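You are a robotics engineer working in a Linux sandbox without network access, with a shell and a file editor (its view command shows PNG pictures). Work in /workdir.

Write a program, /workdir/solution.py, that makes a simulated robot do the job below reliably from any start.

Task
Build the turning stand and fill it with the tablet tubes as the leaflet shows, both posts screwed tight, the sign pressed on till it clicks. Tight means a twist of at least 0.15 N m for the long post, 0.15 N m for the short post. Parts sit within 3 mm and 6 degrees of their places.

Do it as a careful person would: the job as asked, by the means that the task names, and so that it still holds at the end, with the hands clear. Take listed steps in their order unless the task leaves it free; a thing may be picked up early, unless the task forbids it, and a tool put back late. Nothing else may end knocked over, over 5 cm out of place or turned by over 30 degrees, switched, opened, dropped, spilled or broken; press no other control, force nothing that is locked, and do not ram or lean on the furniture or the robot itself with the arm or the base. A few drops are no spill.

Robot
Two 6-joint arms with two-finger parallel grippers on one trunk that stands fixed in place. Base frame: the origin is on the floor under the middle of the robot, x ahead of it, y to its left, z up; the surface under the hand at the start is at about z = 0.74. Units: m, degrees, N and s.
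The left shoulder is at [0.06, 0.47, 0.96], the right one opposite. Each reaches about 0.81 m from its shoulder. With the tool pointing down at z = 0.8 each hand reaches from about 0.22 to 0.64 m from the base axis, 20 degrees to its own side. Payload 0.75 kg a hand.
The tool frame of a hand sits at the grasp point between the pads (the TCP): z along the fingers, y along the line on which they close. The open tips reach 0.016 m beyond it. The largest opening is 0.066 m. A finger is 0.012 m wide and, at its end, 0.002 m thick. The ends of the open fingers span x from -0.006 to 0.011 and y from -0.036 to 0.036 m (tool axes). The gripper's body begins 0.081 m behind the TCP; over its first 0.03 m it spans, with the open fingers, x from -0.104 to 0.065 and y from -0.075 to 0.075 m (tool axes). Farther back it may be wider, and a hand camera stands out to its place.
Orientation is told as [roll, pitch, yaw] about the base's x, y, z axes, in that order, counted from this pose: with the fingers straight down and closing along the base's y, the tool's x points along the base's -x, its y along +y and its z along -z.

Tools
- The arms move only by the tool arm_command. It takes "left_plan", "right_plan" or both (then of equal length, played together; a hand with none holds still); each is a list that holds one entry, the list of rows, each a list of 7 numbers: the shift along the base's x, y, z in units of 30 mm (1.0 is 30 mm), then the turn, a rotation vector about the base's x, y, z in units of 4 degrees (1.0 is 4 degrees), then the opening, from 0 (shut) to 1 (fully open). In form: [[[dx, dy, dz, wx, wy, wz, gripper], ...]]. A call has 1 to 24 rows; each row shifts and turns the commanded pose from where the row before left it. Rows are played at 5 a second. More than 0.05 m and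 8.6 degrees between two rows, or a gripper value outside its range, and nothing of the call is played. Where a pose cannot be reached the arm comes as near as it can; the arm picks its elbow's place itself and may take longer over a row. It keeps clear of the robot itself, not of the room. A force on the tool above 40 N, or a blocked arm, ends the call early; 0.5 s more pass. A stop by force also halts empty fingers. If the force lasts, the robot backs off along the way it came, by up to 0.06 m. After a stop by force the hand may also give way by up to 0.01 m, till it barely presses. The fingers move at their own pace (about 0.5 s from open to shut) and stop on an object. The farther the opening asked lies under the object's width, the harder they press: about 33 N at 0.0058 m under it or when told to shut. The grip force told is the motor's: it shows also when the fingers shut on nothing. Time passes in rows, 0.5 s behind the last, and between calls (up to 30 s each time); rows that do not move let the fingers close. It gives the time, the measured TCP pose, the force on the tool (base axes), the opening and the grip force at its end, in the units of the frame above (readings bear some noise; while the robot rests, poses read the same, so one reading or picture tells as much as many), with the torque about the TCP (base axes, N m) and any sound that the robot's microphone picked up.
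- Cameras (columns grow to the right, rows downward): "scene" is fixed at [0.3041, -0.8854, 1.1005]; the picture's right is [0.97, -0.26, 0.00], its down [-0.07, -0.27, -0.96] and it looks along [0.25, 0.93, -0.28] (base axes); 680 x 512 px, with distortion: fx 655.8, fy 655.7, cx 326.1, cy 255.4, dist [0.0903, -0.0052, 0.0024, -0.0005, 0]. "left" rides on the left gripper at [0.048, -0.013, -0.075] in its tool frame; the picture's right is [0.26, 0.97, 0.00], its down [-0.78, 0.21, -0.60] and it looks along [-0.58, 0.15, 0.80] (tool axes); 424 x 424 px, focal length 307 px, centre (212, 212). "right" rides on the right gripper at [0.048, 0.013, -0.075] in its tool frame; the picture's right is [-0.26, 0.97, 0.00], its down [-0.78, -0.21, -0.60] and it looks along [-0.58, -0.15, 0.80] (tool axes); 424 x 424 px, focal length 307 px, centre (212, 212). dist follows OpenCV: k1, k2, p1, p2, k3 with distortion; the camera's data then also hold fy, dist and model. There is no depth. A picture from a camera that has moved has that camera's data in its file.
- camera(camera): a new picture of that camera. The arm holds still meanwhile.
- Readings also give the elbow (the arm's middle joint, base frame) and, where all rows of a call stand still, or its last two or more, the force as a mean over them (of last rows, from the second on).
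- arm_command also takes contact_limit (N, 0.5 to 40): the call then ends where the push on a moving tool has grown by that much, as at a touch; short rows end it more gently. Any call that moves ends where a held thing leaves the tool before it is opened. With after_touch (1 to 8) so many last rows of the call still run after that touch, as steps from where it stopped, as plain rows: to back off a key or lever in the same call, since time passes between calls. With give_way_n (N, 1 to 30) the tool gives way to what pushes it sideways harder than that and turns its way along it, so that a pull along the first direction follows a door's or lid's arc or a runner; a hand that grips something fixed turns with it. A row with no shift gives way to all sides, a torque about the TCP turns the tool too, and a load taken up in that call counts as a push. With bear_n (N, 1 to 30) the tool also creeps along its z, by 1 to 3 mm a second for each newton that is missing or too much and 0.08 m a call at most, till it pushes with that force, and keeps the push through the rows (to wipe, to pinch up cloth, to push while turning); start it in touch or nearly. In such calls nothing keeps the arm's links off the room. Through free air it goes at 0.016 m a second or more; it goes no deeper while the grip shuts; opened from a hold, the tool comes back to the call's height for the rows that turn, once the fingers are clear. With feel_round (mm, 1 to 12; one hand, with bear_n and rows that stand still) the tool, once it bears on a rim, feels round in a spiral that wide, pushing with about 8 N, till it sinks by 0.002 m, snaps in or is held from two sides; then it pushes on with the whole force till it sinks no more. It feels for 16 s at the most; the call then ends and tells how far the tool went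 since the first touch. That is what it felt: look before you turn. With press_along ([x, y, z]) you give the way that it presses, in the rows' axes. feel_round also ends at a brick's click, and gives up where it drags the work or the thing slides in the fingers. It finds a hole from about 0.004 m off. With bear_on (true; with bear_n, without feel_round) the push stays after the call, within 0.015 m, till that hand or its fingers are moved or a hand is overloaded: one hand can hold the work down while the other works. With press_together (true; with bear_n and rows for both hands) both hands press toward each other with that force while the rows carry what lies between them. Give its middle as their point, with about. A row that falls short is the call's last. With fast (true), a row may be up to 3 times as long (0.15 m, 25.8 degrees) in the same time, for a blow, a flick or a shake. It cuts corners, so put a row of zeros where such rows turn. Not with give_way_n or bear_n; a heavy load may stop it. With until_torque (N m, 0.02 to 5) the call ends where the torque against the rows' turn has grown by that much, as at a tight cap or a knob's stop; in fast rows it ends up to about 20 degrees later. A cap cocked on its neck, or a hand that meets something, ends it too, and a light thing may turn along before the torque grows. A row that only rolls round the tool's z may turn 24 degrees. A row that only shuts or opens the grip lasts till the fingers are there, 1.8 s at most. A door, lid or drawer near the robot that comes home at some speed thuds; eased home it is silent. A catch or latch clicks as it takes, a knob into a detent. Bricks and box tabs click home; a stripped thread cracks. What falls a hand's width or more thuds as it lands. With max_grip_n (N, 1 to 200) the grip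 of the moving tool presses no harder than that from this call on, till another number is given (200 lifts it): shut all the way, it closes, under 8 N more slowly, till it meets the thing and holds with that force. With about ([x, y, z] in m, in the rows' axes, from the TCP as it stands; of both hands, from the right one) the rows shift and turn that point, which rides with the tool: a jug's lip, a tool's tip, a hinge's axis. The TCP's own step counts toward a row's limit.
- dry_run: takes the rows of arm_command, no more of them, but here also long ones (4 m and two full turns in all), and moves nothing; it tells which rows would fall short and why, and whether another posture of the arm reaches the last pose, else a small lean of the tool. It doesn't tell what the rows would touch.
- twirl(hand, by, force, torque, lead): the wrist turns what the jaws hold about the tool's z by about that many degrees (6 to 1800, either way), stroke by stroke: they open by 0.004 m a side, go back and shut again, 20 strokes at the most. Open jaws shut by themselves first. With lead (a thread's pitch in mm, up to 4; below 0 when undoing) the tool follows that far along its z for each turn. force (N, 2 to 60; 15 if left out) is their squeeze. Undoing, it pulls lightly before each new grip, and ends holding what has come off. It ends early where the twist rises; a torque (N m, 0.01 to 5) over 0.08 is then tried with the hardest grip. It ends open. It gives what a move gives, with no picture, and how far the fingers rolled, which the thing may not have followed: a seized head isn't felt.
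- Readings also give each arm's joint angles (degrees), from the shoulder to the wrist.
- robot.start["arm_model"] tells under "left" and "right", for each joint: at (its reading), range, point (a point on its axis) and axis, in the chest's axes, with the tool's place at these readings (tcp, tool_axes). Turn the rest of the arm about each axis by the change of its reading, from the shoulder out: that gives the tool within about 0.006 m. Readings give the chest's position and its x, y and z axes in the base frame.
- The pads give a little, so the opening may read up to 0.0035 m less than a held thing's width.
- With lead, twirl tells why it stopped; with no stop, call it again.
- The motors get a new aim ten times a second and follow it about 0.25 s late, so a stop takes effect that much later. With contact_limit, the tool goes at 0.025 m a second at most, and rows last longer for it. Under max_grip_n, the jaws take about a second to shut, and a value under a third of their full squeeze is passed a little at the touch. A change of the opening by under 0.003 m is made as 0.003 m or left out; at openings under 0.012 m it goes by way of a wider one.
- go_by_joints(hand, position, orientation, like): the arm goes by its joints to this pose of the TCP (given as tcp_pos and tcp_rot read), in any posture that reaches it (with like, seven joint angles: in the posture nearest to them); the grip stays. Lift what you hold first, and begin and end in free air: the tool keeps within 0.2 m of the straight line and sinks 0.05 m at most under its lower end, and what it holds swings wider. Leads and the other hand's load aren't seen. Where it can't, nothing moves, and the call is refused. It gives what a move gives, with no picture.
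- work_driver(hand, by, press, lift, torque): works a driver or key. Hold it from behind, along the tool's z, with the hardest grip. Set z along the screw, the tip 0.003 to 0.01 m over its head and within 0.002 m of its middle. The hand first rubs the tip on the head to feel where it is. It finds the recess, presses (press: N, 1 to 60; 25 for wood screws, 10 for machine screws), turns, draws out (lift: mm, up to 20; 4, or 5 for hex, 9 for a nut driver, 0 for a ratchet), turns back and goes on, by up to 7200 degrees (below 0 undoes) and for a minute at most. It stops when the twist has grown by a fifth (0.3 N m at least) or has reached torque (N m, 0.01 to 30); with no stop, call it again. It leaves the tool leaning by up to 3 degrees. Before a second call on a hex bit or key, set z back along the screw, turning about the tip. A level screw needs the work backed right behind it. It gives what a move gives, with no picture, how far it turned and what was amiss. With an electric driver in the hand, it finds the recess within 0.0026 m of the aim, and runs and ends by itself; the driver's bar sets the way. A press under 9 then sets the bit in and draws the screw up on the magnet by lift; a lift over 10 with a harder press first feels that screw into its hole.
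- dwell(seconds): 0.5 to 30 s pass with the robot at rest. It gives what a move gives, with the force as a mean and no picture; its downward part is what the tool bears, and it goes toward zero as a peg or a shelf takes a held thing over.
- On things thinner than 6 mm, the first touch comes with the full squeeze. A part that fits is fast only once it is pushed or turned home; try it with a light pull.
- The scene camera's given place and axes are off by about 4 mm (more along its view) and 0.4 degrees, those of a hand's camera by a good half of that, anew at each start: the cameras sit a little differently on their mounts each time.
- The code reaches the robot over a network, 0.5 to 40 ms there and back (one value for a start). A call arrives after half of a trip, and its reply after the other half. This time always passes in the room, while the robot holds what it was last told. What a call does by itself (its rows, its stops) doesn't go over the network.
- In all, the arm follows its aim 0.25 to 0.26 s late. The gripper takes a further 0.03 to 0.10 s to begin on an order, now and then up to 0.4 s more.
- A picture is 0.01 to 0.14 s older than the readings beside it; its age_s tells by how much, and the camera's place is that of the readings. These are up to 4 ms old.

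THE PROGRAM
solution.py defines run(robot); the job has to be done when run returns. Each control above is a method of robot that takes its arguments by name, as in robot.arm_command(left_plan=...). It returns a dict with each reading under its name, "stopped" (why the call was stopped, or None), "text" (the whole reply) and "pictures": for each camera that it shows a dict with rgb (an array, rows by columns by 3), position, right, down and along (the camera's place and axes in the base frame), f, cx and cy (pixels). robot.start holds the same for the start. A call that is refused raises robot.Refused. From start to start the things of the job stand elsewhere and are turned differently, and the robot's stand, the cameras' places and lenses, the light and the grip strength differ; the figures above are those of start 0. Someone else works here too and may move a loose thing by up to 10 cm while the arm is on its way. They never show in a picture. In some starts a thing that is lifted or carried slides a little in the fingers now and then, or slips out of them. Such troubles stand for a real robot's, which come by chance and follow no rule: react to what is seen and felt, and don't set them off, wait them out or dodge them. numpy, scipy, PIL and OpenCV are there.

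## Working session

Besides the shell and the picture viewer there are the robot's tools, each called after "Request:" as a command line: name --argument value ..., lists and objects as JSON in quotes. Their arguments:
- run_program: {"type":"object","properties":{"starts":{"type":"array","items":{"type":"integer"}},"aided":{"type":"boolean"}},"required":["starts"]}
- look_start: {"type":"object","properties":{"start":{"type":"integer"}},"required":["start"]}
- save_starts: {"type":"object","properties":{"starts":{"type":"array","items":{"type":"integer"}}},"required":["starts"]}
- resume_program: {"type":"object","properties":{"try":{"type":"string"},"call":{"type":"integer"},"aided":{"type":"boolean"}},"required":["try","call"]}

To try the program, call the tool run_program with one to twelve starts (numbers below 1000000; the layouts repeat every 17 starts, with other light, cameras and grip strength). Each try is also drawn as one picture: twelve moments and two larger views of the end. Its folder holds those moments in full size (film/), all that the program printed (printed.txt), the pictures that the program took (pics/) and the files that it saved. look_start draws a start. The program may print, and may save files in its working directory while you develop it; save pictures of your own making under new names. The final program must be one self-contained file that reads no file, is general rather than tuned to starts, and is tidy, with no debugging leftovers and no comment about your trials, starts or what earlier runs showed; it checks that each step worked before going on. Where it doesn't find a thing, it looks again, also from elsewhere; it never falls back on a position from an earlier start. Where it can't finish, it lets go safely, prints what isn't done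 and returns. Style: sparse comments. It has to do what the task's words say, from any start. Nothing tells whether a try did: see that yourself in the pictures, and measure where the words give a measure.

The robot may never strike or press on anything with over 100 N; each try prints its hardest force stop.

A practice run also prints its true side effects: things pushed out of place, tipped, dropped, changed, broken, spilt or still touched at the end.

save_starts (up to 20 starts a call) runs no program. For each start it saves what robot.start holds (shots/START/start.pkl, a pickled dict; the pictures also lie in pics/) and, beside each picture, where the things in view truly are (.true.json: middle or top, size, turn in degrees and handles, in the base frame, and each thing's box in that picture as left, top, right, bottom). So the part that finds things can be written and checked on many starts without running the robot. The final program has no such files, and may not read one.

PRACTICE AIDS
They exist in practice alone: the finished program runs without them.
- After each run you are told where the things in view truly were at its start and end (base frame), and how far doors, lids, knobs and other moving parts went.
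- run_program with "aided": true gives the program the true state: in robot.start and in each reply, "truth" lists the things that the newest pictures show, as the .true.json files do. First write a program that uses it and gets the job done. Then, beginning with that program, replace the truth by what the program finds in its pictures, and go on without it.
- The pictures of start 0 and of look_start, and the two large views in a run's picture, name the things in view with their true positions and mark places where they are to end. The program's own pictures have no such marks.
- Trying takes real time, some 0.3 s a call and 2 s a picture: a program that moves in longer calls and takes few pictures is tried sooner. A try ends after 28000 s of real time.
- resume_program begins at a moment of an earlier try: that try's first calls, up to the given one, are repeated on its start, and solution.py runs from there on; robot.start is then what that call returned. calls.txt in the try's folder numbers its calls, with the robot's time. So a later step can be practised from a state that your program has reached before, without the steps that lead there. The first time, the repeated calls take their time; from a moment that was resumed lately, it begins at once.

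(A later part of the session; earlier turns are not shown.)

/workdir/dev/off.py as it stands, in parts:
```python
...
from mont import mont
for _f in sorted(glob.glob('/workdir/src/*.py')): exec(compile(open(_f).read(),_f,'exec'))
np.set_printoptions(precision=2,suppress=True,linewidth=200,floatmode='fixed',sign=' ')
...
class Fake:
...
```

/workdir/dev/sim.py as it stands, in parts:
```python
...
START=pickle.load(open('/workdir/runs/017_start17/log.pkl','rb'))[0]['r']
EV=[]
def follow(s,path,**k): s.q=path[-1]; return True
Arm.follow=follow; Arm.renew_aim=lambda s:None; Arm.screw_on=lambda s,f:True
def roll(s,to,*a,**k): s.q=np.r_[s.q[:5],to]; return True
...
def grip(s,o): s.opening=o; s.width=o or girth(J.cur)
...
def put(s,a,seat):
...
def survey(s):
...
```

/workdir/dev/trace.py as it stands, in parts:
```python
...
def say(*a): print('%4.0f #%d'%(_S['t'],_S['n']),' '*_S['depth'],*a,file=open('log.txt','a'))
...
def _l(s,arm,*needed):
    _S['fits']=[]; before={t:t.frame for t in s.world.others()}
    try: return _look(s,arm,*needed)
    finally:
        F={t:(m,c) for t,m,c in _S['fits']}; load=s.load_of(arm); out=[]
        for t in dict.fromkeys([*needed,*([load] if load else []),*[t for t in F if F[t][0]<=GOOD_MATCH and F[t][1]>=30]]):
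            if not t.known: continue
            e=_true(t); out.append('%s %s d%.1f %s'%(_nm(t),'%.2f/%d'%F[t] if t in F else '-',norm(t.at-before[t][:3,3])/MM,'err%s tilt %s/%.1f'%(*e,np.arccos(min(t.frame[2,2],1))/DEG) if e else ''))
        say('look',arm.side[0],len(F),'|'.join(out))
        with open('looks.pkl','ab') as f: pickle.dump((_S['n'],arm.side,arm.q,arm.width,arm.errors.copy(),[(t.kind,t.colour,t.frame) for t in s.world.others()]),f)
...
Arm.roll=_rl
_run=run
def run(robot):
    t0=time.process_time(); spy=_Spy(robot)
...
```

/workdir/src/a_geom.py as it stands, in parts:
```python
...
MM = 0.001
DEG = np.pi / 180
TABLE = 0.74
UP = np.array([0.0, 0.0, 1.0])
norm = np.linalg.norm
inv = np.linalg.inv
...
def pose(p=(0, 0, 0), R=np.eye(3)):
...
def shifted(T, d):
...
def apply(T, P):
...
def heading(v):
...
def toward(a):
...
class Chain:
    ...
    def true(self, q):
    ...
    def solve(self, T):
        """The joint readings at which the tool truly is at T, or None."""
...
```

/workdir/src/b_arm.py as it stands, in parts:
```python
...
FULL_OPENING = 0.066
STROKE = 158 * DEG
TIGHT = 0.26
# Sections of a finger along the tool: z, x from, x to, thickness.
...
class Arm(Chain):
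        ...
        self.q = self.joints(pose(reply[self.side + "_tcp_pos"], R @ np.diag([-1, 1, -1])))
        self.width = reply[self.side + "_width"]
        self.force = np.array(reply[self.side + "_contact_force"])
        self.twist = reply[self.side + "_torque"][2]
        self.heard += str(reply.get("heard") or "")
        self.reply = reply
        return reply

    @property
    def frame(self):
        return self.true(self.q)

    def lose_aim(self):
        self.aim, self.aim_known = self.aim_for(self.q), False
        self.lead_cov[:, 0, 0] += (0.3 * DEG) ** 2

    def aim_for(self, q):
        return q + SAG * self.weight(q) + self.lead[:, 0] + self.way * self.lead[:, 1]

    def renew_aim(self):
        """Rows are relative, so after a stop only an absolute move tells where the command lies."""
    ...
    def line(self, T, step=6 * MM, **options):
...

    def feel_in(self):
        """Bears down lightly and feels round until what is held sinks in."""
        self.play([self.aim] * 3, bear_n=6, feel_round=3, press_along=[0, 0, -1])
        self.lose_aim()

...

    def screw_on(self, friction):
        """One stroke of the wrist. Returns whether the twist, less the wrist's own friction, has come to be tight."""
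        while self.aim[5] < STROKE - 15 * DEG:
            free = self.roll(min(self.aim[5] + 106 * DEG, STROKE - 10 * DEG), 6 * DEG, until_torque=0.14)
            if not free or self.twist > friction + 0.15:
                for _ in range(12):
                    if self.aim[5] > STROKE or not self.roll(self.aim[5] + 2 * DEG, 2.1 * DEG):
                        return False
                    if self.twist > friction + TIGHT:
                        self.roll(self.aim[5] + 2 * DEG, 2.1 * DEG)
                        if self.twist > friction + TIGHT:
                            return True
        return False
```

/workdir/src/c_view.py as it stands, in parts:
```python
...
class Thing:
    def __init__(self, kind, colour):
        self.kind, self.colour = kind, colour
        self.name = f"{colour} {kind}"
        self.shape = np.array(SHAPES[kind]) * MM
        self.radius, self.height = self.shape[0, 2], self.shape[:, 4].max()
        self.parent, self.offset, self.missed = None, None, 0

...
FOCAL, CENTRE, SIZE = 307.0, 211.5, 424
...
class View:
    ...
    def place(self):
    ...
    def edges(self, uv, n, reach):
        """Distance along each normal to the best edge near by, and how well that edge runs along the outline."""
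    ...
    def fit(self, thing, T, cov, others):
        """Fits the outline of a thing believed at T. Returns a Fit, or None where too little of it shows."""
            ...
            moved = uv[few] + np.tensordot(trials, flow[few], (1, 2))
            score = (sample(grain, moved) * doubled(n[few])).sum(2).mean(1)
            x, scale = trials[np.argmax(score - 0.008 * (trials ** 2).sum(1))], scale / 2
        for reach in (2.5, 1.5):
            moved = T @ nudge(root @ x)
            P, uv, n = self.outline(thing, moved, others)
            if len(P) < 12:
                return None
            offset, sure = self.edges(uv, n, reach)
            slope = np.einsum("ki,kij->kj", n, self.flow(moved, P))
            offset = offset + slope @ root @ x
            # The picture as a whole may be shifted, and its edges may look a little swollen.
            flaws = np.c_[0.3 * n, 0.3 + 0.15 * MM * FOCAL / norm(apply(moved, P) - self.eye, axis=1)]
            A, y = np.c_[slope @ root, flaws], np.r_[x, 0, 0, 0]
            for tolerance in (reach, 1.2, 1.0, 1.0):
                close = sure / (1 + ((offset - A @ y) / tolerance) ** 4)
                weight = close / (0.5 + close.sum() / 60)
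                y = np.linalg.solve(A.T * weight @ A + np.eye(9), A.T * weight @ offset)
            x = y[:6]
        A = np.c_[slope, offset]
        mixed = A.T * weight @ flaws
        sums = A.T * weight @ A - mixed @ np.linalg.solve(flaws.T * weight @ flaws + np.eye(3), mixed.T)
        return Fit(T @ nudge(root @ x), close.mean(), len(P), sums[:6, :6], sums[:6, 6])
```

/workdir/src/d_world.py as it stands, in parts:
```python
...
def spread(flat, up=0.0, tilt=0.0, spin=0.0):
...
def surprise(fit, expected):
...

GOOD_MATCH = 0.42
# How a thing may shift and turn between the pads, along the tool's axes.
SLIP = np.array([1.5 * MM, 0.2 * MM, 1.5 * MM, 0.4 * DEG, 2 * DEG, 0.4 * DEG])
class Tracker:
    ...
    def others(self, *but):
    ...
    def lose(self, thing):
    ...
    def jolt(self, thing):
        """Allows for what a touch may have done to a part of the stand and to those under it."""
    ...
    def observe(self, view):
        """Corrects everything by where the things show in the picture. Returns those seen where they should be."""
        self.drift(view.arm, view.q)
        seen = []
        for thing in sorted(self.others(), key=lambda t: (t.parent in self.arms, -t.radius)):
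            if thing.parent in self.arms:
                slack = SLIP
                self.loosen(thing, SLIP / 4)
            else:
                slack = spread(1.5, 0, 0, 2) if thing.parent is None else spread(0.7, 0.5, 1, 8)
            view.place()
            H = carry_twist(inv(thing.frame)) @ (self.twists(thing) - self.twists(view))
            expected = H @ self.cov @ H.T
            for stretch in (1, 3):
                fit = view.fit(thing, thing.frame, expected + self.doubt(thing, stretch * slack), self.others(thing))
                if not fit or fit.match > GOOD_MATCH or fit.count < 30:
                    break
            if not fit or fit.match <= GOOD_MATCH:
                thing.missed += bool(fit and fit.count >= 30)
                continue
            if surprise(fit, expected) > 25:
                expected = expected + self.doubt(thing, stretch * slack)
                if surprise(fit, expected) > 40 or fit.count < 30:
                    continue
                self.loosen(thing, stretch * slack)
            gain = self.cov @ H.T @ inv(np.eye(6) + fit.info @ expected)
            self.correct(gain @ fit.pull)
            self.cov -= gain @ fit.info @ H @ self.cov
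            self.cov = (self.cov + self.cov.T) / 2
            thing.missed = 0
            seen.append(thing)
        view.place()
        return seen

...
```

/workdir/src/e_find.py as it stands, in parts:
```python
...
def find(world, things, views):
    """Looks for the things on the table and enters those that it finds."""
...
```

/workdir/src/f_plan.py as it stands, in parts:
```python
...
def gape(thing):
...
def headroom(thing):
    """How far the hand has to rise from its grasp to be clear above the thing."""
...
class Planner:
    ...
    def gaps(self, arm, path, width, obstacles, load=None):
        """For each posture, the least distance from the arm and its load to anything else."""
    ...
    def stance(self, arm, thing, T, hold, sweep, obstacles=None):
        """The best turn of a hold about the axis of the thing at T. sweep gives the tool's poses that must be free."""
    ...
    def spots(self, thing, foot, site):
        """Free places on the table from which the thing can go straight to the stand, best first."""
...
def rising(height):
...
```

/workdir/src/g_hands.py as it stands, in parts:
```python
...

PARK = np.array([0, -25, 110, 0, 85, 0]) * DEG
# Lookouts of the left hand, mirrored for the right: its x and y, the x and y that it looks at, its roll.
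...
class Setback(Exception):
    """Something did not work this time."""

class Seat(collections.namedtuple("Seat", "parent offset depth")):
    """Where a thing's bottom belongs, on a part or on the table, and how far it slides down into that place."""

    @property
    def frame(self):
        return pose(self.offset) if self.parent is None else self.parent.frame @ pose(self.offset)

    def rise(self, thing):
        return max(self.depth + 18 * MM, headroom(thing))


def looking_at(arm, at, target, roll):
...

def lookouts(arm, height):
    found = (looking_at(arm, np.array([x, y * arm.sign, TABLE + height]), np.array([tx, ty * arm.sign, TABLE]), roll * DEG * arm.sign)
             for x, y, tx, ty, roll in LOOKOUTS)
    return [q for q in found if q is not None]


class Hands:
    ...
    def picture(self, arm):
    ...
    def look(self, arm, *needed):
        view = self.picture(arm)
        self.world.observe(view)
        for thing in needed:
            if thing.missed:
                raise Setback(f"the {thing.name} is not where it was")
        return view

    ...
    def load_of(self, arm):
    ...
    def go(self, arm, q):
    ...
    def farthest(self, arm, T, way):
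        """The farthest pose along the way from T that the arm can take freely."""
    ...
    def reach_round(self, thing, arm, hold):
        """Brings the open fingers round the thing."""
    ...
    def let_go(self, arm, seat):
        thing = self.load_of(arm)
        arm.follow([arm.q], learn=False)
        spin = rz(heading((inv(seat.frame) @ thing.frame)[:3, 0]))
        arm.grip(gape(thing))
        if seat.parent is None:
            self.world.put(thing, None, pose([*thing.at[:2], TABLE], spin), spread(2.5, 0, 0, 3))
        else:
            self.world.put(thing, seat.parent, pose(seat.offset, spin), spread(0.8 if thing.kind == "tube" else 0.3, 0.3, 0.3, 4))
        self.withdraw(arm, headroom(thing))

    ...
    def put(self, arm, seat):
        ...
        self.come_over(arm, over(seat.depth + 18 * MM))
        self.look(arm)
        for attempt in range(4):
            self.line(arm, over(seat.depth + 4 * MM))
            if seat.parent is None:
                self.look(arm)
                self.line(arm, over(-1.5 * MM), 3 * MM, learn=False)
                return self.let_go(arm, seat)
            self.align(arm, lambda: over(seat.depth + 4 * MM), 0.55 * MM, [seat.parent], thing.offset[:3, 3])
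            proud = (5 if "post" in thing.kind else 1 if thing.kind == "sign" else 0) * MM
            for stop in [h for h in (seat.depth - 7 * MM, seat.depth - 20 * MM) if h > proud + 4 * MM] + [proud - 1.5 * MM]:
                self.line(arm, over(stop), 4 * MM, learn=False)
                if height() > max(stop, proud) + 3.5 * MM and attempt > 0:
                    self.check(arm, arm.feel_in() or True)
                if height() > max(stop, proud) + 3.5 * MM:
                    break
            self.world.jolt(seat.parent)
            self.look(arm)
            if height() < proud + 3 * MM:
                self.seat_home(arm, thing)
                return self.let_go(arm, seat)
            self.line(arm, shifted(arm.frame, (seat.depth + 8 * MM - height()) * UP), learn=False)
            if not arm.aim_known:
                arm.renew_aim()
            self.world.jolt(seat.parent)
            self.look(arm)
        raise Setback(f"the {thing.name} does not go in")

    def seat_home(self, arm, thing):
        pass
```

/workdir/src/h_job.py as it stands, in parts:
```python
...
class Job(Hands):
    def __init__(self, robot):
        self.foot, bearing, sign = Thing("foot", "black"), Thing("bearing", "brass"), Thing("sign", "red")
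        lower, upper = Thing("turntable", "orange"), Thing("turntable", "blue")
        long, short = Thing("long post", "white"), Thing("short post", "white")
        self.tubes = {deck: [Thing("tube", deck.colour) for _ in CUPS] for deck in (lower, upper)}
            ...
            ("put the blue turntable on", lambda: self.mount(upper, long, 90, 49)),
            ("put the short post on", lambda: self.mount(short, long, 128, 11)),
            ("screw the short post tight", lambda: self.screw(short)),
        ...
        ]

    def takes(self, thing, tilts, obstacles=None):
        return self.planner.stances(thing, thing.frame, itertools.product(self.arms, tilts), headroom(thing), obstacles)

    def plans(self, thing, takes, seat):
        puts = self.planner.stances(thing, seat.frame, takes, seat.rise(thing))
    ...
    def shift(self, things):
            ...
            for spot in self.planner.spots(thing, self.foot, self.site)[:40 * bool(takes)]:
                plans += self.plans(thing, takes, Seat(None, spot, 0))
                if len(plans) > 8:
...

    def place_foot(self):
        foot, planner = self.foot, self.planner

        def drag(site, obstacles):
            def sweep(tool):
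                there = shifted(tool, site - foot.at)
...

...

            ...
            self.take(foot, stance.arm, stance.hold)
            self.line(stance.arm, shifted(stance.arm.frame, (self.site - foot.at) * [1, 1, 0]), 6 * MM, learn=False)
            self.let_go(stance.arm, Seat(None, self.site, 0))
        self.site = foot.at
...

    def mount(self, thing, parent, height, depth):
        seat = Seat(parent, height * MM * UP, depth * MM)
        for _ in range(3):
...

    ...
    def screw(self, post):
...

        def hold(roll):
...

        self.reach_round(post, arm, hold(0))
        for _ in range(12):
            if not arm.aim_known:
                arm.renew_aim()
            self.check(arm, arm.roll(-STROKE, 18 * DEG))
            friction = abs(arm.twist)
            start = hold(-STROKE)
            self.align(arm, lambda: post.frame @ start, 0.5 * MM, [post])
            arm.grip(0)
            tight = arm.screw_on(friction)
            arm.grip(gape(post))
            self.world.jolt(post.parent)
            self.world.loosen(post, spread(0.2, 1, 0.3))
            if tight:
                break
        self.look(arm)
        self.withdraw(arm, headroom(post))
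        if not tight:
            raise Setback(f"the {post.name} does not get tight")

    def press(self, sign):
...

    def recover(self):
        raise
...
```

```bash
cd /workdir && cat > dev/ed.py <<'E'
import glob
def sub(a,b,n=1):
    hits=[f for f in glob.glob('/workdir/src/*.py') if a in open(f).read()]
    c=sum(open(f).read().count(a) for f in hits)
    assert c>=1 and (n is None or c==n),(c,a)
    for f in hits: s=open(f).read(); open(f,'w').write(s.replace(a,b))
def block(a,b,new):
    """replace from marker a up to (not including) marker b; b=None: to the end of file"""
    hits=[f for f in glob.glob('/workdir/src/*.py') if a in open(f).read()]
    assert len(hits)==1,(hits,a)
    s=open(hits[0]).read(); assert s.count(a)==1,a; i=s.index(a); j=len(s) if b is None else s.index(b,i+1)
    open(hits[0],'w').write(s[:i]+new+s[j:])
E
cd dev; python3 - <<'E'
from ed import *
block('    def screw_on',None,'''    def tighten(self, friction):
        """Turns on in short steps, since a seated post rolls out of the fingers. Returns whether it has come tight."""
        tight = 0
        while tight < 2 and self.aim[5] < STROKE:
            if not self.roll(self.aim[5] + (2 if self.twist > friction + 0.12 else 6) * DEG, 7 * DEG):
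                break
            tight += self.twist > friction + TIGHT
        return tight == 2
''')
sub('TIGHT = 0.26','TIGHT = 0.23')
block('            arm.grip(0)\n            tight =','            if tight:','''            arm.grip(0)
            before = arm.q[5]
            free_run = (post.to_turn - 40 * DEG)
            if free_run > 0:
                arm.roll(min(arm.aim[5] + free_run, STROKE), 13.5 * DEG, until_torque=0.18)
            tight = arm.tighten(friction)
            turned = min(arm.q[5] - before, post.to_turn)
            post.to_turn -= turned
            post.offset = shifted(post.offset, -PITCH * turned * UP)
            arm.grip(gape(post))
            self.world.jolt(post)
''')
sub('''            friction = abs(arm.twist)
''','''            frictions.append(-arm.twist)
''')
sub('arm.tighten(friction)','arm.tighten(np.median(frictions))')
sub('''        self.reach_round(post, arm, hold(0))
''','''        self.reach_round(post, arm, hold(0))
        frictions = []
''')
sub('self.offset, self.missed = None, None, 0','self.offset, self.missed, self.to_turn = None, None, 0, 0')
sub('''            self.world.put(thing, seat.parent, pose(seat.offset, spin), spread(0.8 if thing.kind == "tube" else 0.3, 0.3, 0.3, 4))
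''','''            play = 0.8 if thing.kind == "tube" else 0.3
            self.world.put(thing, seat.parent, pose(seat.offset + seat.proud * UP, spin), spread(play, 0.3, 0.3, 4))
            thing.to_turn = seat.proud / PITCH
''')
block('class Seat(','    @property\n    def frame(self):\n        return pose(self.offset) if','''class Seat(collections.namedtuple("Seat", "parent offset depth proud", defaults=(0, 0))):
    """Where a thing's bottom belongs, on a part or on the table. It enters at depth above that and rests at proud."""

''')
sub('''            proud = (5 if "post" in thing.kind else 1 if thing.kind == "sign" else 0) * MM
''','''            proud = seat.proud
''')
sub('Seat(None, spot, 0)','Seat(None, spot)'); sub('Seat(None, self.site, 0)','Seat(None, self.site)')
sub('''height, depth):
        seat = Seat(parent, height * MM * UP, depth * MM)''','''height, depth, proud=0):
        seat = Seat(parent, height * MM * UP, depth * MM, proud * MM)''')
sub('66, 11)','66, 11, 5)'); sub('128, 11)','128, 11, 5)'); sub('75, 14)','75, 14, 1)')
sub('PARK = np.array','PITCH = 1.25 * MM / (360 * DEG)\nPARK = np.array')
sub('''                self.seat_home(arm, thing)
''',''); block('\n    def seat_home',None,'''
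    def set_down(self, arm, spots):
        thing = self.load_of(arm)
        for spot in spots[:150]:
            if self.planner.stance(arm, thing, pose(spot), inv(thing.offset), rising(headroom(thing))):
                return self.put(arm, Seat(None, spot))
        raise Setback(f"there is no place to set the {thing.name} down")

    def search(self):
        """Looks for what is missing: first round where it was, then over the whole table."""
        def missing():
            return [t for t in self.world.things if not t.known]

        last = missing()[0].last_seen * [1, 1, 0] + TABLE * UP
        arms = sorted(self.arms, key=lambda arm: (bool(self.load_of(arm)), norm(last - arm.shoulder)))
        postures = [(arms[0], q) for q in circling(arms[0], last)] + [(arm, q) for arm in arms for q in lookouts(arm, 0.31)]
        views = []
        for arm, q in postures:
            load = self.load_of(arm)
            arm.opening = arm.opening if load else FULL_OPENING
            if self.planner.gaps(arm, [q], FULL_OPENING, self.world.others(load), load)[0] > 0.025:
                self.go(arm, q)
                views.append(self.look(arm))
                if len(views) % 3 == 0:
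                    find(self.world, missing(), views)
                    if not missing():
                        return
        find(self.world, missing(), views)
        if missing():
            raise Setback(f"the {missing()[0].name} is nowhere to be seen")
''')
sub('''def lookouts(''','''def circling(arm, target):
    """Postures from which the camera sees a place on the table from several sides."""
    out = (target - arm.shoulder) * [1, 1, 0]
    places = [arm.shoulder * [1, 1, 0] + np.clip(norm(out) - back, 0.25, 0.55) * toward(heading(out) + side) + (TABLE + up) * UP
              for back, side, up in ((0.08, 0, 0.24), (0.02, 0.22, 0.26), (0.02, -0.22, 0.26), (0.16, -0.25, 0.24), (0.16, 0.25, 0.24), (0.05, 0, 0.33))]
    return [q for q in (looking_at(arm, at, target, 0) for at in places) if q is not None]


def lookouts(''')
block('        view = self.picture(arm)\n        self.world.observe(view)','        return view','''        view = self.picture(arm)
        for thing in set(self.world.observe(view)) & set(needed):
            thing.missed += 1
            raise Setback(f"the {thing.name} is not where it was")
''')
sub('Returns those seen where they should be.','Returns those that should show but do not.')
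sub('        seen = []\n        for thing in sorted','        absent = []\n        for thing in sorted')
block('                if not fit or fit.match > GOOD_MATCH or','            if surprise(fit, expected) > 25','''                if not fit or is_good(fit) or fit.count < 30:
                    break
            if not fit or not is_good(fit):
                if fit and fit.count >= 35 and fit.match < 0.33:
                    thing.missed += 1
                    absent.append(thing)
                continue
''')
sub('''            seen.append(thing)
        view.place()
        return seen''','''        view.place()
        return absent''')
sub('''GOOD_MATCH = 0.42
''','''def is_good(fit):
    return fit.match > 0.27 + 1.3 / np.sqrt(fit.count)


''')
sub('''            flaws = np.c_[0.3 * n, 0.3 + 0.15 * MM * FOCAL / norm(apply(moved, P) - self.eye, axis=1)]
''','''            per_mm = MM * FOCAL / norm(apply(moved, P) - self.eye, axis=1)
            flaws = np.c_[0.3 * n, 0.3 + 0.15 * per_mm]
''')
sub('(offset - A @ y) / tolerance) ** 4)','(offset - A @ y) / np.hypot(tolerance, 0.3 * per_mm)) ** 4)')
sub('''            offset, sure = self.edges(uv, n, reach)
''','''            per_mm = MM * FOCAL / norm(apply(moved, P) - self.eye, axis=1)
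            offset, sure = self.edges(uv, n, np.hypot(reach, 0.5 * per_mm.mean()))
''')
sub('''swollen.
            per_mm = MM * FOCAL / norm(apply(moved, P) - self.eye, axis=1)
''','''swollen.
''')
sub('0.55 * MM, [seat.parent]','(0.55 if seat.proud else 0.75) * MM, [seat.parent]')
sub('''            self.line(stance.arm, shifted(stance.arm.frame, (self.site - foot.at) * [1, 1, 0]), 6 * MM, learn=False)
''','''            stance.arm.drag((self.site - foot.at) * [1, 1, 0])
''')
sub('''    def feel_in''','''    def drag(self, way):
        """Slides something heavy along the table, leading by as much as the hand trails."""
        start, commanded = self.frame, np.zeros(3)
        for _ in range(4):
            rest = way - (self.frame - start)[:3, 3]
            if norm(rest) < 5 * MM or norm(commanded + rest - way) > 0.06:
                break
            path = [self.solve(shifted(start, commanded + s * rest)) for s in np.linspace(0, 1, 3 + int(norm(rest) / (7 * MM)))]
            if any(q is None for q in path) or not self.follow(path, learn=False):
                break
            commanded += rest

    def feel_in''')
block('    def recover(self)',None,'''    def lose_the_missed(self):
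        for thing in self.world.others():
            if thing.missed >= 2 and thing.parent is None and not any(t.parent is thing for t in self.world.things):
                self.world.lose(thing)
        return not all(t.known for t in self.world.things)

    def recover(self):
        arm = self.busy or self.arms[0]
        if not arm.aim_known:
            arm.renew_aim()
        if self.load_of(arm) is self.foot:
            self.let_go(arm, Seat(None, self.foot.at))
        arm.line(self.farthest(arm, arm.frame, 0.08 * UP), 10 * MM)
        self.look(arm)
        if self.lose_the_missed():
            self.search()
        for arm in filter(self.load_of, self.arms):
            self.set_down(arm, self.planner.spots(self.load_of(arm), self.foot, self.site))

    def work(self):
        """Returns the steps that are not done."""
        self.survey()
        for i, (_, step) in enumerate(self.steps):
            for attempt in range(4):
                try:
                    if attempt:
                        self.recover()
                    step()
                    break
                except Setback as setback:
                    print("Setback:", setback)
                    if "nowhere" in str(setback):
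                        return
            else:
                return self.steps[i:]
        self.go(self.busy, PARK)
        return []


def run(robot):
    Job(robot).work()
''')
sub('''    def takes(self, thing, tilts, obstacles=None):
''','''    def takes(self, thing, tilts, obstacles=None):
        if self.lose_the_missed():
            self.search()
''')
sub('''        foot, planner = self.foot, self.planner
''','''        foot, planner = self.foot, self.planner
        if self.lose_the_missed():
            self.search()
''')
sub("self.to_turn = None, None, 0, 0","self.to_turn = None, None, 0, 0\n        self.last_seen = np.array([0.45, 0, TABLE])")
s=open('trace.py').read()
s=s.replace("F[t][0]<=GOOD_MATCH","F[t][0]<=.27+1.3/F[t][1]**.5")
s=s.replace("_run=run\n",'''_al=Hands.align
def _align(s,arm,target,tol,needed,point=np.zeros(3)):
    E=[]; f=arm.follow
    def g(*a,**k):
        if not E: E.append((apply(arm.frame,point)-apply(target(),point))/MM)
        r=f(*a,**k); E.append((apply(arm.frame,point)-apply(target(),point))/MM); return r
    arm.follow=g
    try: return _al(s,arm,target,tol,needed,point)
    finally:
        del arm.follow; say('align',len(E),*E)
Hands.align=_align
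_run=run
''')
open('trace.py','w').write(s)
s=open('sim.py').read()
s=s.replace("Arm.screw_on=lambda s,f:True","Arm.tighten=lambda s,f:True")
open('sim.py','w').write(s)
E
cat > u10.py <<'E'
import sim
from sim import *
sim.st,sim.seed=25,0
_r=Planner.route
def r(s,arm,goal,load):
    x=_r(s,arm,goal,load)
    if x is None: print(arm.q/DEG,goal/DEG,arm.frame[:3,3],arm.true(goal)[:3,3],sim.J.foot.at,s.gaps(arm,[arm.q,goal],arm.opening,s.world.others(load),load)/MM,load)
    return x
Planner.route=r
sim.J=Job(Fake(START)); sim.J.work(); print(*EV)
E
python3 u10.py
```

```text
[ 21.58   6.30 108.51   0.30  63.86  -1.15] [ 57.34  45.05  25.03   0.35 108.33 -25.13] [ 0.40 -0.33  0.93] [ 0.35 -0.02  1.03] [ 0.36 -0.06  0.74] [ 116.92   18.80] <off.Thing object at 0x7fa1fa9e6ed0>
Setback: the right arm has no free way
[ 20.76   6.01 108.91   0.30  63.76  -1.97] [ 57.34  45.05  25.03   0.35 108.33 -25.13] [ 0.40 -0.34  0.93] [ 0.35 -0.02  1.03] [ 0.36 -0.06  0.74] [ 116.92   18.80] <off.Thing object at 0x7fa1fa9e6ed0>
Setback: the right arm has no free way
[ 20.76   6.01 108.91   0.30  63.76  -1.97] [ 57.34  45.05  25.03   0.35 108.33 -25.13] [ 0.40 -0.34  0.93] [ 0.35 -0.02  1.03] [ 0.36 -0.06  0.74] [ 116.92   18.80] <off.Thing object at 0x7fa1fa9e6ed0>
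Setback: the right arm has no free way
[ 20.76   6.01 108.91   0.30  63.76  -1.97] [ 57.34  45.05  25.03   0.35 108.33 -25.13] [ 0.40 -0.34  0.93] [ 0.35 -0.02  1.03] [ 0.36 -0.06  0.74] [ 116.92   18.80] <off.Thing object at 0x7fa1fa9e6ed0>
Setback: the right arm has no free way
foR0 beL18 tuL10 loL18 @R0 oR-18 oR26 oR-18 oR18 [oL45] oL26 tuL26 shL26 @R0 bR0 bR10 bR0 [bR0] [bR0] [bR0] bR0
```

```bash
cd /workdir; wc -l src/*.py; cat build.sh; cat src/a_geom.py src/b_arm.py
```

```text
  171 src/a_geom.py
  142 src/b_arm.py
  243 src/c_view.py
  161 src/d_world.py
   81 src/e_find.py
  192 src/f_plan.py
  267 src/g_hands.py
  243 src/h_job.py
 1500 total
#!/bin/bash
# usage: build.sh file...   (concatenates into solution.py)
cd /workdir; cat "$@" > solution.py; python3 -m py_compile solution.py
"""Builds the turning stand for tablet tubes and fills it."""
import collections
import functools
import itertools

import cv2
import numpy as np
from scipy import ndimage
from scipy.spatial.transform import Rotation

MM = 0.001
DEG = np.pi / 180
TABLE = 0.74
UP = np.array([0.0, 0.0, 1.0])
norm = np.linalg.norm
inv = np.linalg.inv


# ---------------------------------------------------------------- geometry

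def pose(p=(0, 0, 0), R=np.eye(3)):
    T = np.eye(4)
    T[:3, :3], T[:3, 3] = R, p
    return T


def turn(v):
    return cv2.Rodrigues(np.array(v, float))[0]


def turn_of(R):
    return Rotation.from_matrix(R[:3, :3]).as_rotvec()


def ry(a):
    c, s = np.cos(a), np.sin(a)
    return np.array([[c, 0, s], [0, 1, 0], [-s, 0, c]])


def rz(a):
    c, s = np.cos(a), np.sin(a)
    return np.array([[c, -s, 0], [s, c, 0], [0, 0, 1]])


def shifted(T, d):
    return pose(T[:3, 3] + d, T[:3, :3])


def apply(T, P):
    return P @ T[:3, :3].T + T[:3, 3]


def local(T, P):
    return (P - T[:3, 3]) @ T[:3, :3]


def heading(v):
    return np.arctan2(v[1], v[0])


def toward(a):
    return np.array([np.cos(a), np.sin(a), 0.0])


def wrap(a, period=2 * np.pi):
    return (a + period / 2) % period - period / 2


def swing(a, b):
    """The smallest rotation that takes the direction a to b."""
    axis = np.cross(a, b)
    return turn(axis / (norm(axis) + 1e-12) * np.arctan2(norm(axis), a @ b))


def nudge(twist):
    return pose(twist[:3], turn(twist[3:]))


def carry_twist(T):
    R = T[:3, :3]
    return np.block([[R, np.cross(T[:3, 3], R.T).T], [0 * R, R]])


def between(A, B, s):
    return pose(A[:3, 3] + s * (B[:3, 3] - A[:3, 3]), turn(s * turn_of(B @ inv(A))) @ A[:3, :3])


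# ---------------------------------------------------------------- kinematics

UPPER_ARM = np.array([0.05955, 0.0, 0.3])
FOREARM = 0.3
HAND = 0.1998
JOINT_LOW = np.array([-170, -98, 19, -165, 8, -168]) * DEG
JOINT_HIGH = np.array([170, 67, 168, 165, 121, 168]) * DEG
# Unknowns of an arm: base, joint offsets, bending under its weight, camera mount, and play that changes as it moves.
ARM_SPREAD = np.r_[np.array([5, 4, 2.5]) * MM, [0.4 * DEG] * 3, np.array([0.5, 0.5, 0.5, 3, 3, 3]) * DEG,
                   np.array([0.02, 0.02, 0.15, 0.15]) * DEG, [2.5 * MM] * 3, [0.25 * DEG] * 3, [0.12 * DEG] * 6]
PLAY = np.arange(22, 28)


class Chain:
    """One arm's geometry: as its motors tell it, and as it truly stands."""

    def __init__(self, side):
        self.side = side
        self.sign = 1 if side == "left" else -1
        self.shoulder = np.array([0.06, 0.47 * self.sign, 0.96])
        axes = [[0.2568 * self.sign, 0.9665, 0], [-0.775, 0.206 * self.sign, -0.5974],
                [-0.5773, 0.1534 * self.sign, 0.802]]
        self.mount = pose([0.0476, -0.0126 * self.sign, -0.0745], Rotation.from_matrix(np.transpose(axes)).as_matrix())
        self.errors = np.r_[np.zeros(12), np.array([0.01, 0.02, 0.23, 0.23]) * DEG, np.zeros(12)]

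    def links(self, q):
        """The tool's pose, a point on each joint's axis, and the axes."""
        waist = rz(q[0])
        fore = waist @ ry(q[1] + q[2])
        rolled = fore @ rz(q[3])
        R = rolled @ ry(q[4]) @ rz(q[5])
        elbow = self.shoulder + waist @ ry(q[1]) @ UPPER_ARM
        wrist = elbow + FOREARM * fore[:, 2]
        return (pose(wrist + HAND * R[:, 2], R), np.array([self.shoulder, self.shoulder, elbow, wrist, wrist, wrist]),
                np.array([UP, waist[:, 1], waist[:, 1], fore[:, 2], rolled[:, 1], R[:, 2]]))

    def told(self, q):
        return self.links(q)[0]

    def joints(self, T):
        w = T[:3, 3] - HAND * T[:3, 2] - self.shoulder
        upper, crook = norm(UPPER_ARM), np.arctan2(UPPER_ARM[0], UPPER_ARM[2])
        c = np.clip((w @ w - upper ** 2 - FOREARM ** 2) / (2 * upper * FOREARM), -1, 1)
        bend = np.arccos(c)
        lift = np.arctan2(norm(w[:2]), w[2]) - np.arctan2(FOREARM * np.sin(bend), upper + FOREARM * c)
        M = (rz(heading(w)) @ ry(lift + bend)).T @ T[:3, :3]
        return np.array([heading(w), lift - crook, bend + crook, np.arctan2(M[1, 2], M[0, 2]),
                         np.arccos(np.clip(M[2, 2], -1, 1)), np.arctan2(M[2, 1], -M[2, 0])])

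    def weight(self, q):
        """The torque of the arm's weight on each joint."""
        T, P, A = self.links(q)
        centres = np.array([(P[1] + 2 * P[2]) / 3, 0.65 * P[2] + 0.35 * P[3], 0.16 * P[2] + 0.84 * P[3],
                            P[3] + T[:3, :3] @ [-0.012, 0, 0.085]])
        borne = np.array([0.8, 0.8, 0.32, 0.9]) * (np.array([1, 2, 3, 5]) >= np.arange(6)[:, None])
        lever = borne @ centres - borne.sum(1)[:, None] * P
        return 9.81 * (A[:, 1] * lever[:, 0] - A[:, 0] * lever[:, 1])

    def bent(self, q):
        return self.errors[6:12] + np.r_[0, self.errors[12:16], 0] * self.weight(q) + self.errors[PLAY]

    def base(self):
        return pose(self.shoulder + self.errors[:3], turn(self.errors[3:6])) @ pose(-self.shoulder)

    def true(self, q):
        return self.base() @ self.told(q + self.bent(q))

    def lens(self):
        return pose(self.mount[:3, 3] + self.errors[16:19], turn(self.errors[19:22]) @ self.mount[:3, :3])

    def twists(self, q, camera=False):
        """How the tool or its camera moves with each unknown: velocity at the origin and rotation."""
        T, P, A = self.links(q + self.bent(q))
        eye, R = np.eye(3), T[:3, :3].T * camera
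        joint = np.c_[np.cross(P, A), A]
        return np.vstack([np.c_[eye, 0 * eye], np.c_[np.cross(self.shoulder, eye), eye], joint,
                          (joint * self.weight(q)[:, None])[1:5], np.c_[R, 0 * R],
                          np.c_[np.cross((T @ self.mount)[:3, 3], R), R], joint]).T

    def solve(self, T):
        """The joint readings at which the tool truly is at T, or None."""
        straight = self.joints(inv(self.base()) @ T)
        q = straight - self.bent(straight - self.errors[6:12])
        return q if np.all((q > JOINT_LOW) & (q < JOINT_HIGH)) else None


# ---------------------------------------------------------------- moving an arm

SAG = np.array([0, -0.14, -0.125, -0.6, -0.4, -3.0]) * DEG
STICTION = np.array([0.22, 0.68, 0.48, 0.16, 0.15, 0.28]) * DEG
LEAST_MOVE = np.array([0.07, 0.07, 0.08, 0.1, 0.1, 0.6]) * DEG
FULL_OPENING = 0.066
STROKE = 158 * DEG
TIGHT = 0.23
# Sections of a finger along the tool: z, x from, x to, thickness.
FINGER = [(0.017, -0.003, 0.009, 0.002), (-0.05, -0.028, 0.031, 0.024), (-0.062, -0.028, 0.031, 0.026)]


class Arm(Chain):
    """Plays joint paths, leading each soft joint by its sag and its friction."""

    def __init__(self, robot, side):
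        super().__init__(side)
        self.robot = robot
        self.opening = FULL_OPENING
        self.lead = np.c_[np.zeros(6), STICTION]
        self.lead_cov = np.array([np.diag([0.2 * DEG, 0.2 * s]) ** 2 for s in STICTION])
        self.way = np.zeros(6)
        self.heard = ""
        self.note(robot.start)
        self.lose_aim()

    def note(self, reply):
        R = Rotation.from_euler("xyz", reply[self.side + "_tcp_rot"], degrees=True).as_matrix()
        self.q = self.joints(pose(reply[self.side + "_tcp_pos"], R @ np.diag([-1, 1, -1])))
        self.width = reply[self.side + "_width"]
        self.force = np.array(reply[self.side + "_contact_force"])
        self.twist = reply[self.side + "_torque"][2]
        self.heard += str(reply.get("heard") or "")
        self.reply = reply
        return reply

    @property
    def frame(self):
        return self.true(self.q)

    def lose_aim(self):
        self.aim, self.aim_known = self.aim_for(self.q), False
        self.lead_cov[:, 0, 0] += (0.3 * DEG) ** 2

    def aim_for(self, q):
        return q + SAG * self.weight(q) + self.lead[:, 0] + self.way * self.lead[:, 1]

    def renew_aim(self):
        """Rows are relative, so after a stop only an absolute move tells where the command lies."""
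        self.lead[:, 0], self.way = 0, np.zeros(6)
        aim = self.aim_for(self.q)
        T = self.told(aim)
        angles = Rotation.from_matrix(T[:3, :3] @ np.diag([-1, 1, -1])).as_euler("xyz", degrees=True)
        reply = self.note(self.robot.go_by_joints(hand=self.side, position=T[:3, 3].tolist(),
                                                  orientation=angles.tolist(), like=self.reply[self.side + "_joint angles"]))
        self.aim, self.aim_known = aim, not reply["stopped"]

    def play(self, aims, **options):
        poses = [self.told(q) for q in [self.aim, *aims]]
        rows = [[*((B - A)[:3, 3] / 0.03).tolist(), *(turn_of(B @ inv(A)) / (4 * DEG)).tolist(), self.opening / FULL_OPENING]
                for A, B in zip(poses, poses[1:])]
        for i in range(0, len(rows), 24):
            if self.note(self.robot.arm_command(**{self.side + "_plan": [rows[i:i + 24]]}, **options))["stopped"]:
                self.lose_aim()
                return False
        self.aim = aims[-1]
        return True

    def follow(self, path, learn=True, **options):
        aims, start, at, self.way = [], self.q, self.q, np.zeros(6)
        for q in path:
            moves = (abs(q - at) > LEAST_MOVE) | (self.way * (q - at) > 0)
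            at, self.way = np.where(moves, q, at), np.where(moves, np.sign(q - at), self.way)
            aims.append(self.aim_for(at))
        done = self.play(aims + aims[-1:], **options)
        self.lead_cov[:, 0, 0] += (0.03 * DEG + min(0.003 * norm(self.q - start), 0.1 * DEG)) ** 2
        if done and learn:
            for j in np.flatnonzero(self.way):
                h = np.array([1, self.way[j]])
                gain = self.lead_cov[j] @ h / (h @ self.lead_cov[j] @ h + (0.16 * DEG) ** 2)
                self.lead[j] += gain * (at[j] - self.q[j])
                self.lead_cov[j] -= np.outer(gain, h @ self.lead_cov[j])
        return done

    def travel(self, q, pace=1.0):
        """Goes straight in joint space, easing in and out."""
        samples = [self.told(a) for a in np.linspace(self.q, q, 9)]
        rows = 8 * max(max(norm((B - A)[:3, 3]) / 0.036, norm(turn_of(B @ inv(A))) / (7 * DEG))
                       for A, B in zip(samples, samples[1:])) / pace
        speed = np.r_[0.25, 0.6, np.ones(int(max(rows - 1, 0))), 0.65, 0.35, 0.12, 0.03]
        return self.follow([self.q + s * (q - self.q) for s in np.cumsum(speed) / speed.sum()])

    def line(self, T, step=6 * MM, **options):
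        start = self.frame
        rows = max(norm((T - start)[:3, 3]) / step, norm(turn_of(T @ inv(start))) / (4 * DEG))
        speed = np.r_[0.1, 0.5, np.ones(int(rows)), 0.4, 0.1]
        path = [self.solve(between(start, T, s)) for s in np.cumsum(speed) / speed.sum()]
        return all(q is not None for q in path) and self.follow(path, **options)

    def grip(self, opening, **options):
        self.opening = float(np.clip(opening, 0, FULL_OPENING))
        return self.play([self.aim] * 2, **options)

    def drag(self, way):
        """Slides something heavy along the table, leading by as much as the hand trails."""
        start, commanded = self.frame, np.zeros(3)
        for _ in range(4):
            rest = way - (self.frame - start)[:3, 3]
            if norm(rest) < 5 * MM or norm(commanded + rest - way) > 0.06:
                break
            path = [self.solve(shifted(start, commanded + s * rest)) for s in np.linspace(0, 1, 3 + int(norm(rest) / (7 * MM)))]
            if any(q is None for q in path) or not self.follow(path, learn=False):
                break
            commanded += rest

    def feel_in(self):
        """Bears down lightly and feels round until what is held sinks in."""
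        self.play([self.aim] * 3, bear_n=6, feel_round=3, press_along=[0, 0, -1])
        self.lose_aim()

    def press_down(self, done):
        """Pushes harder and harder until done, then eases off."""
        for _ in range(16):
            if done() or self.force[2] > 35 or not self.play([self.joints(shifted(self.told(self.aim), -3.5 * MM * UP))]):
                break
        self.follow([self.q], learn=False)

    def roll(self, to, step, **options):
        """Turns only the last joint."""
        change = (to - self.aim[5]) * np.eye(6)[5]
        return self.play([self.aim + s * change for s in np.linspace(0, 1, 2 + int(norm(change) / step))[1:]], **options)

    def tighten(self, friction):
        """Turns on in short steps, since a seated post rolls out of the fingers. Returns whether it has come tight."""
        tight = 0
        while tight < 2 and self.aim[5] < STROKE:
            if not self.roll(self.aim[5] + (2 if self.twist > friction + 0.12 else 6) * DEG, 7 * DEG):
                break
            tight += self.twist > friction + TIGHT
        return tight == 2
```

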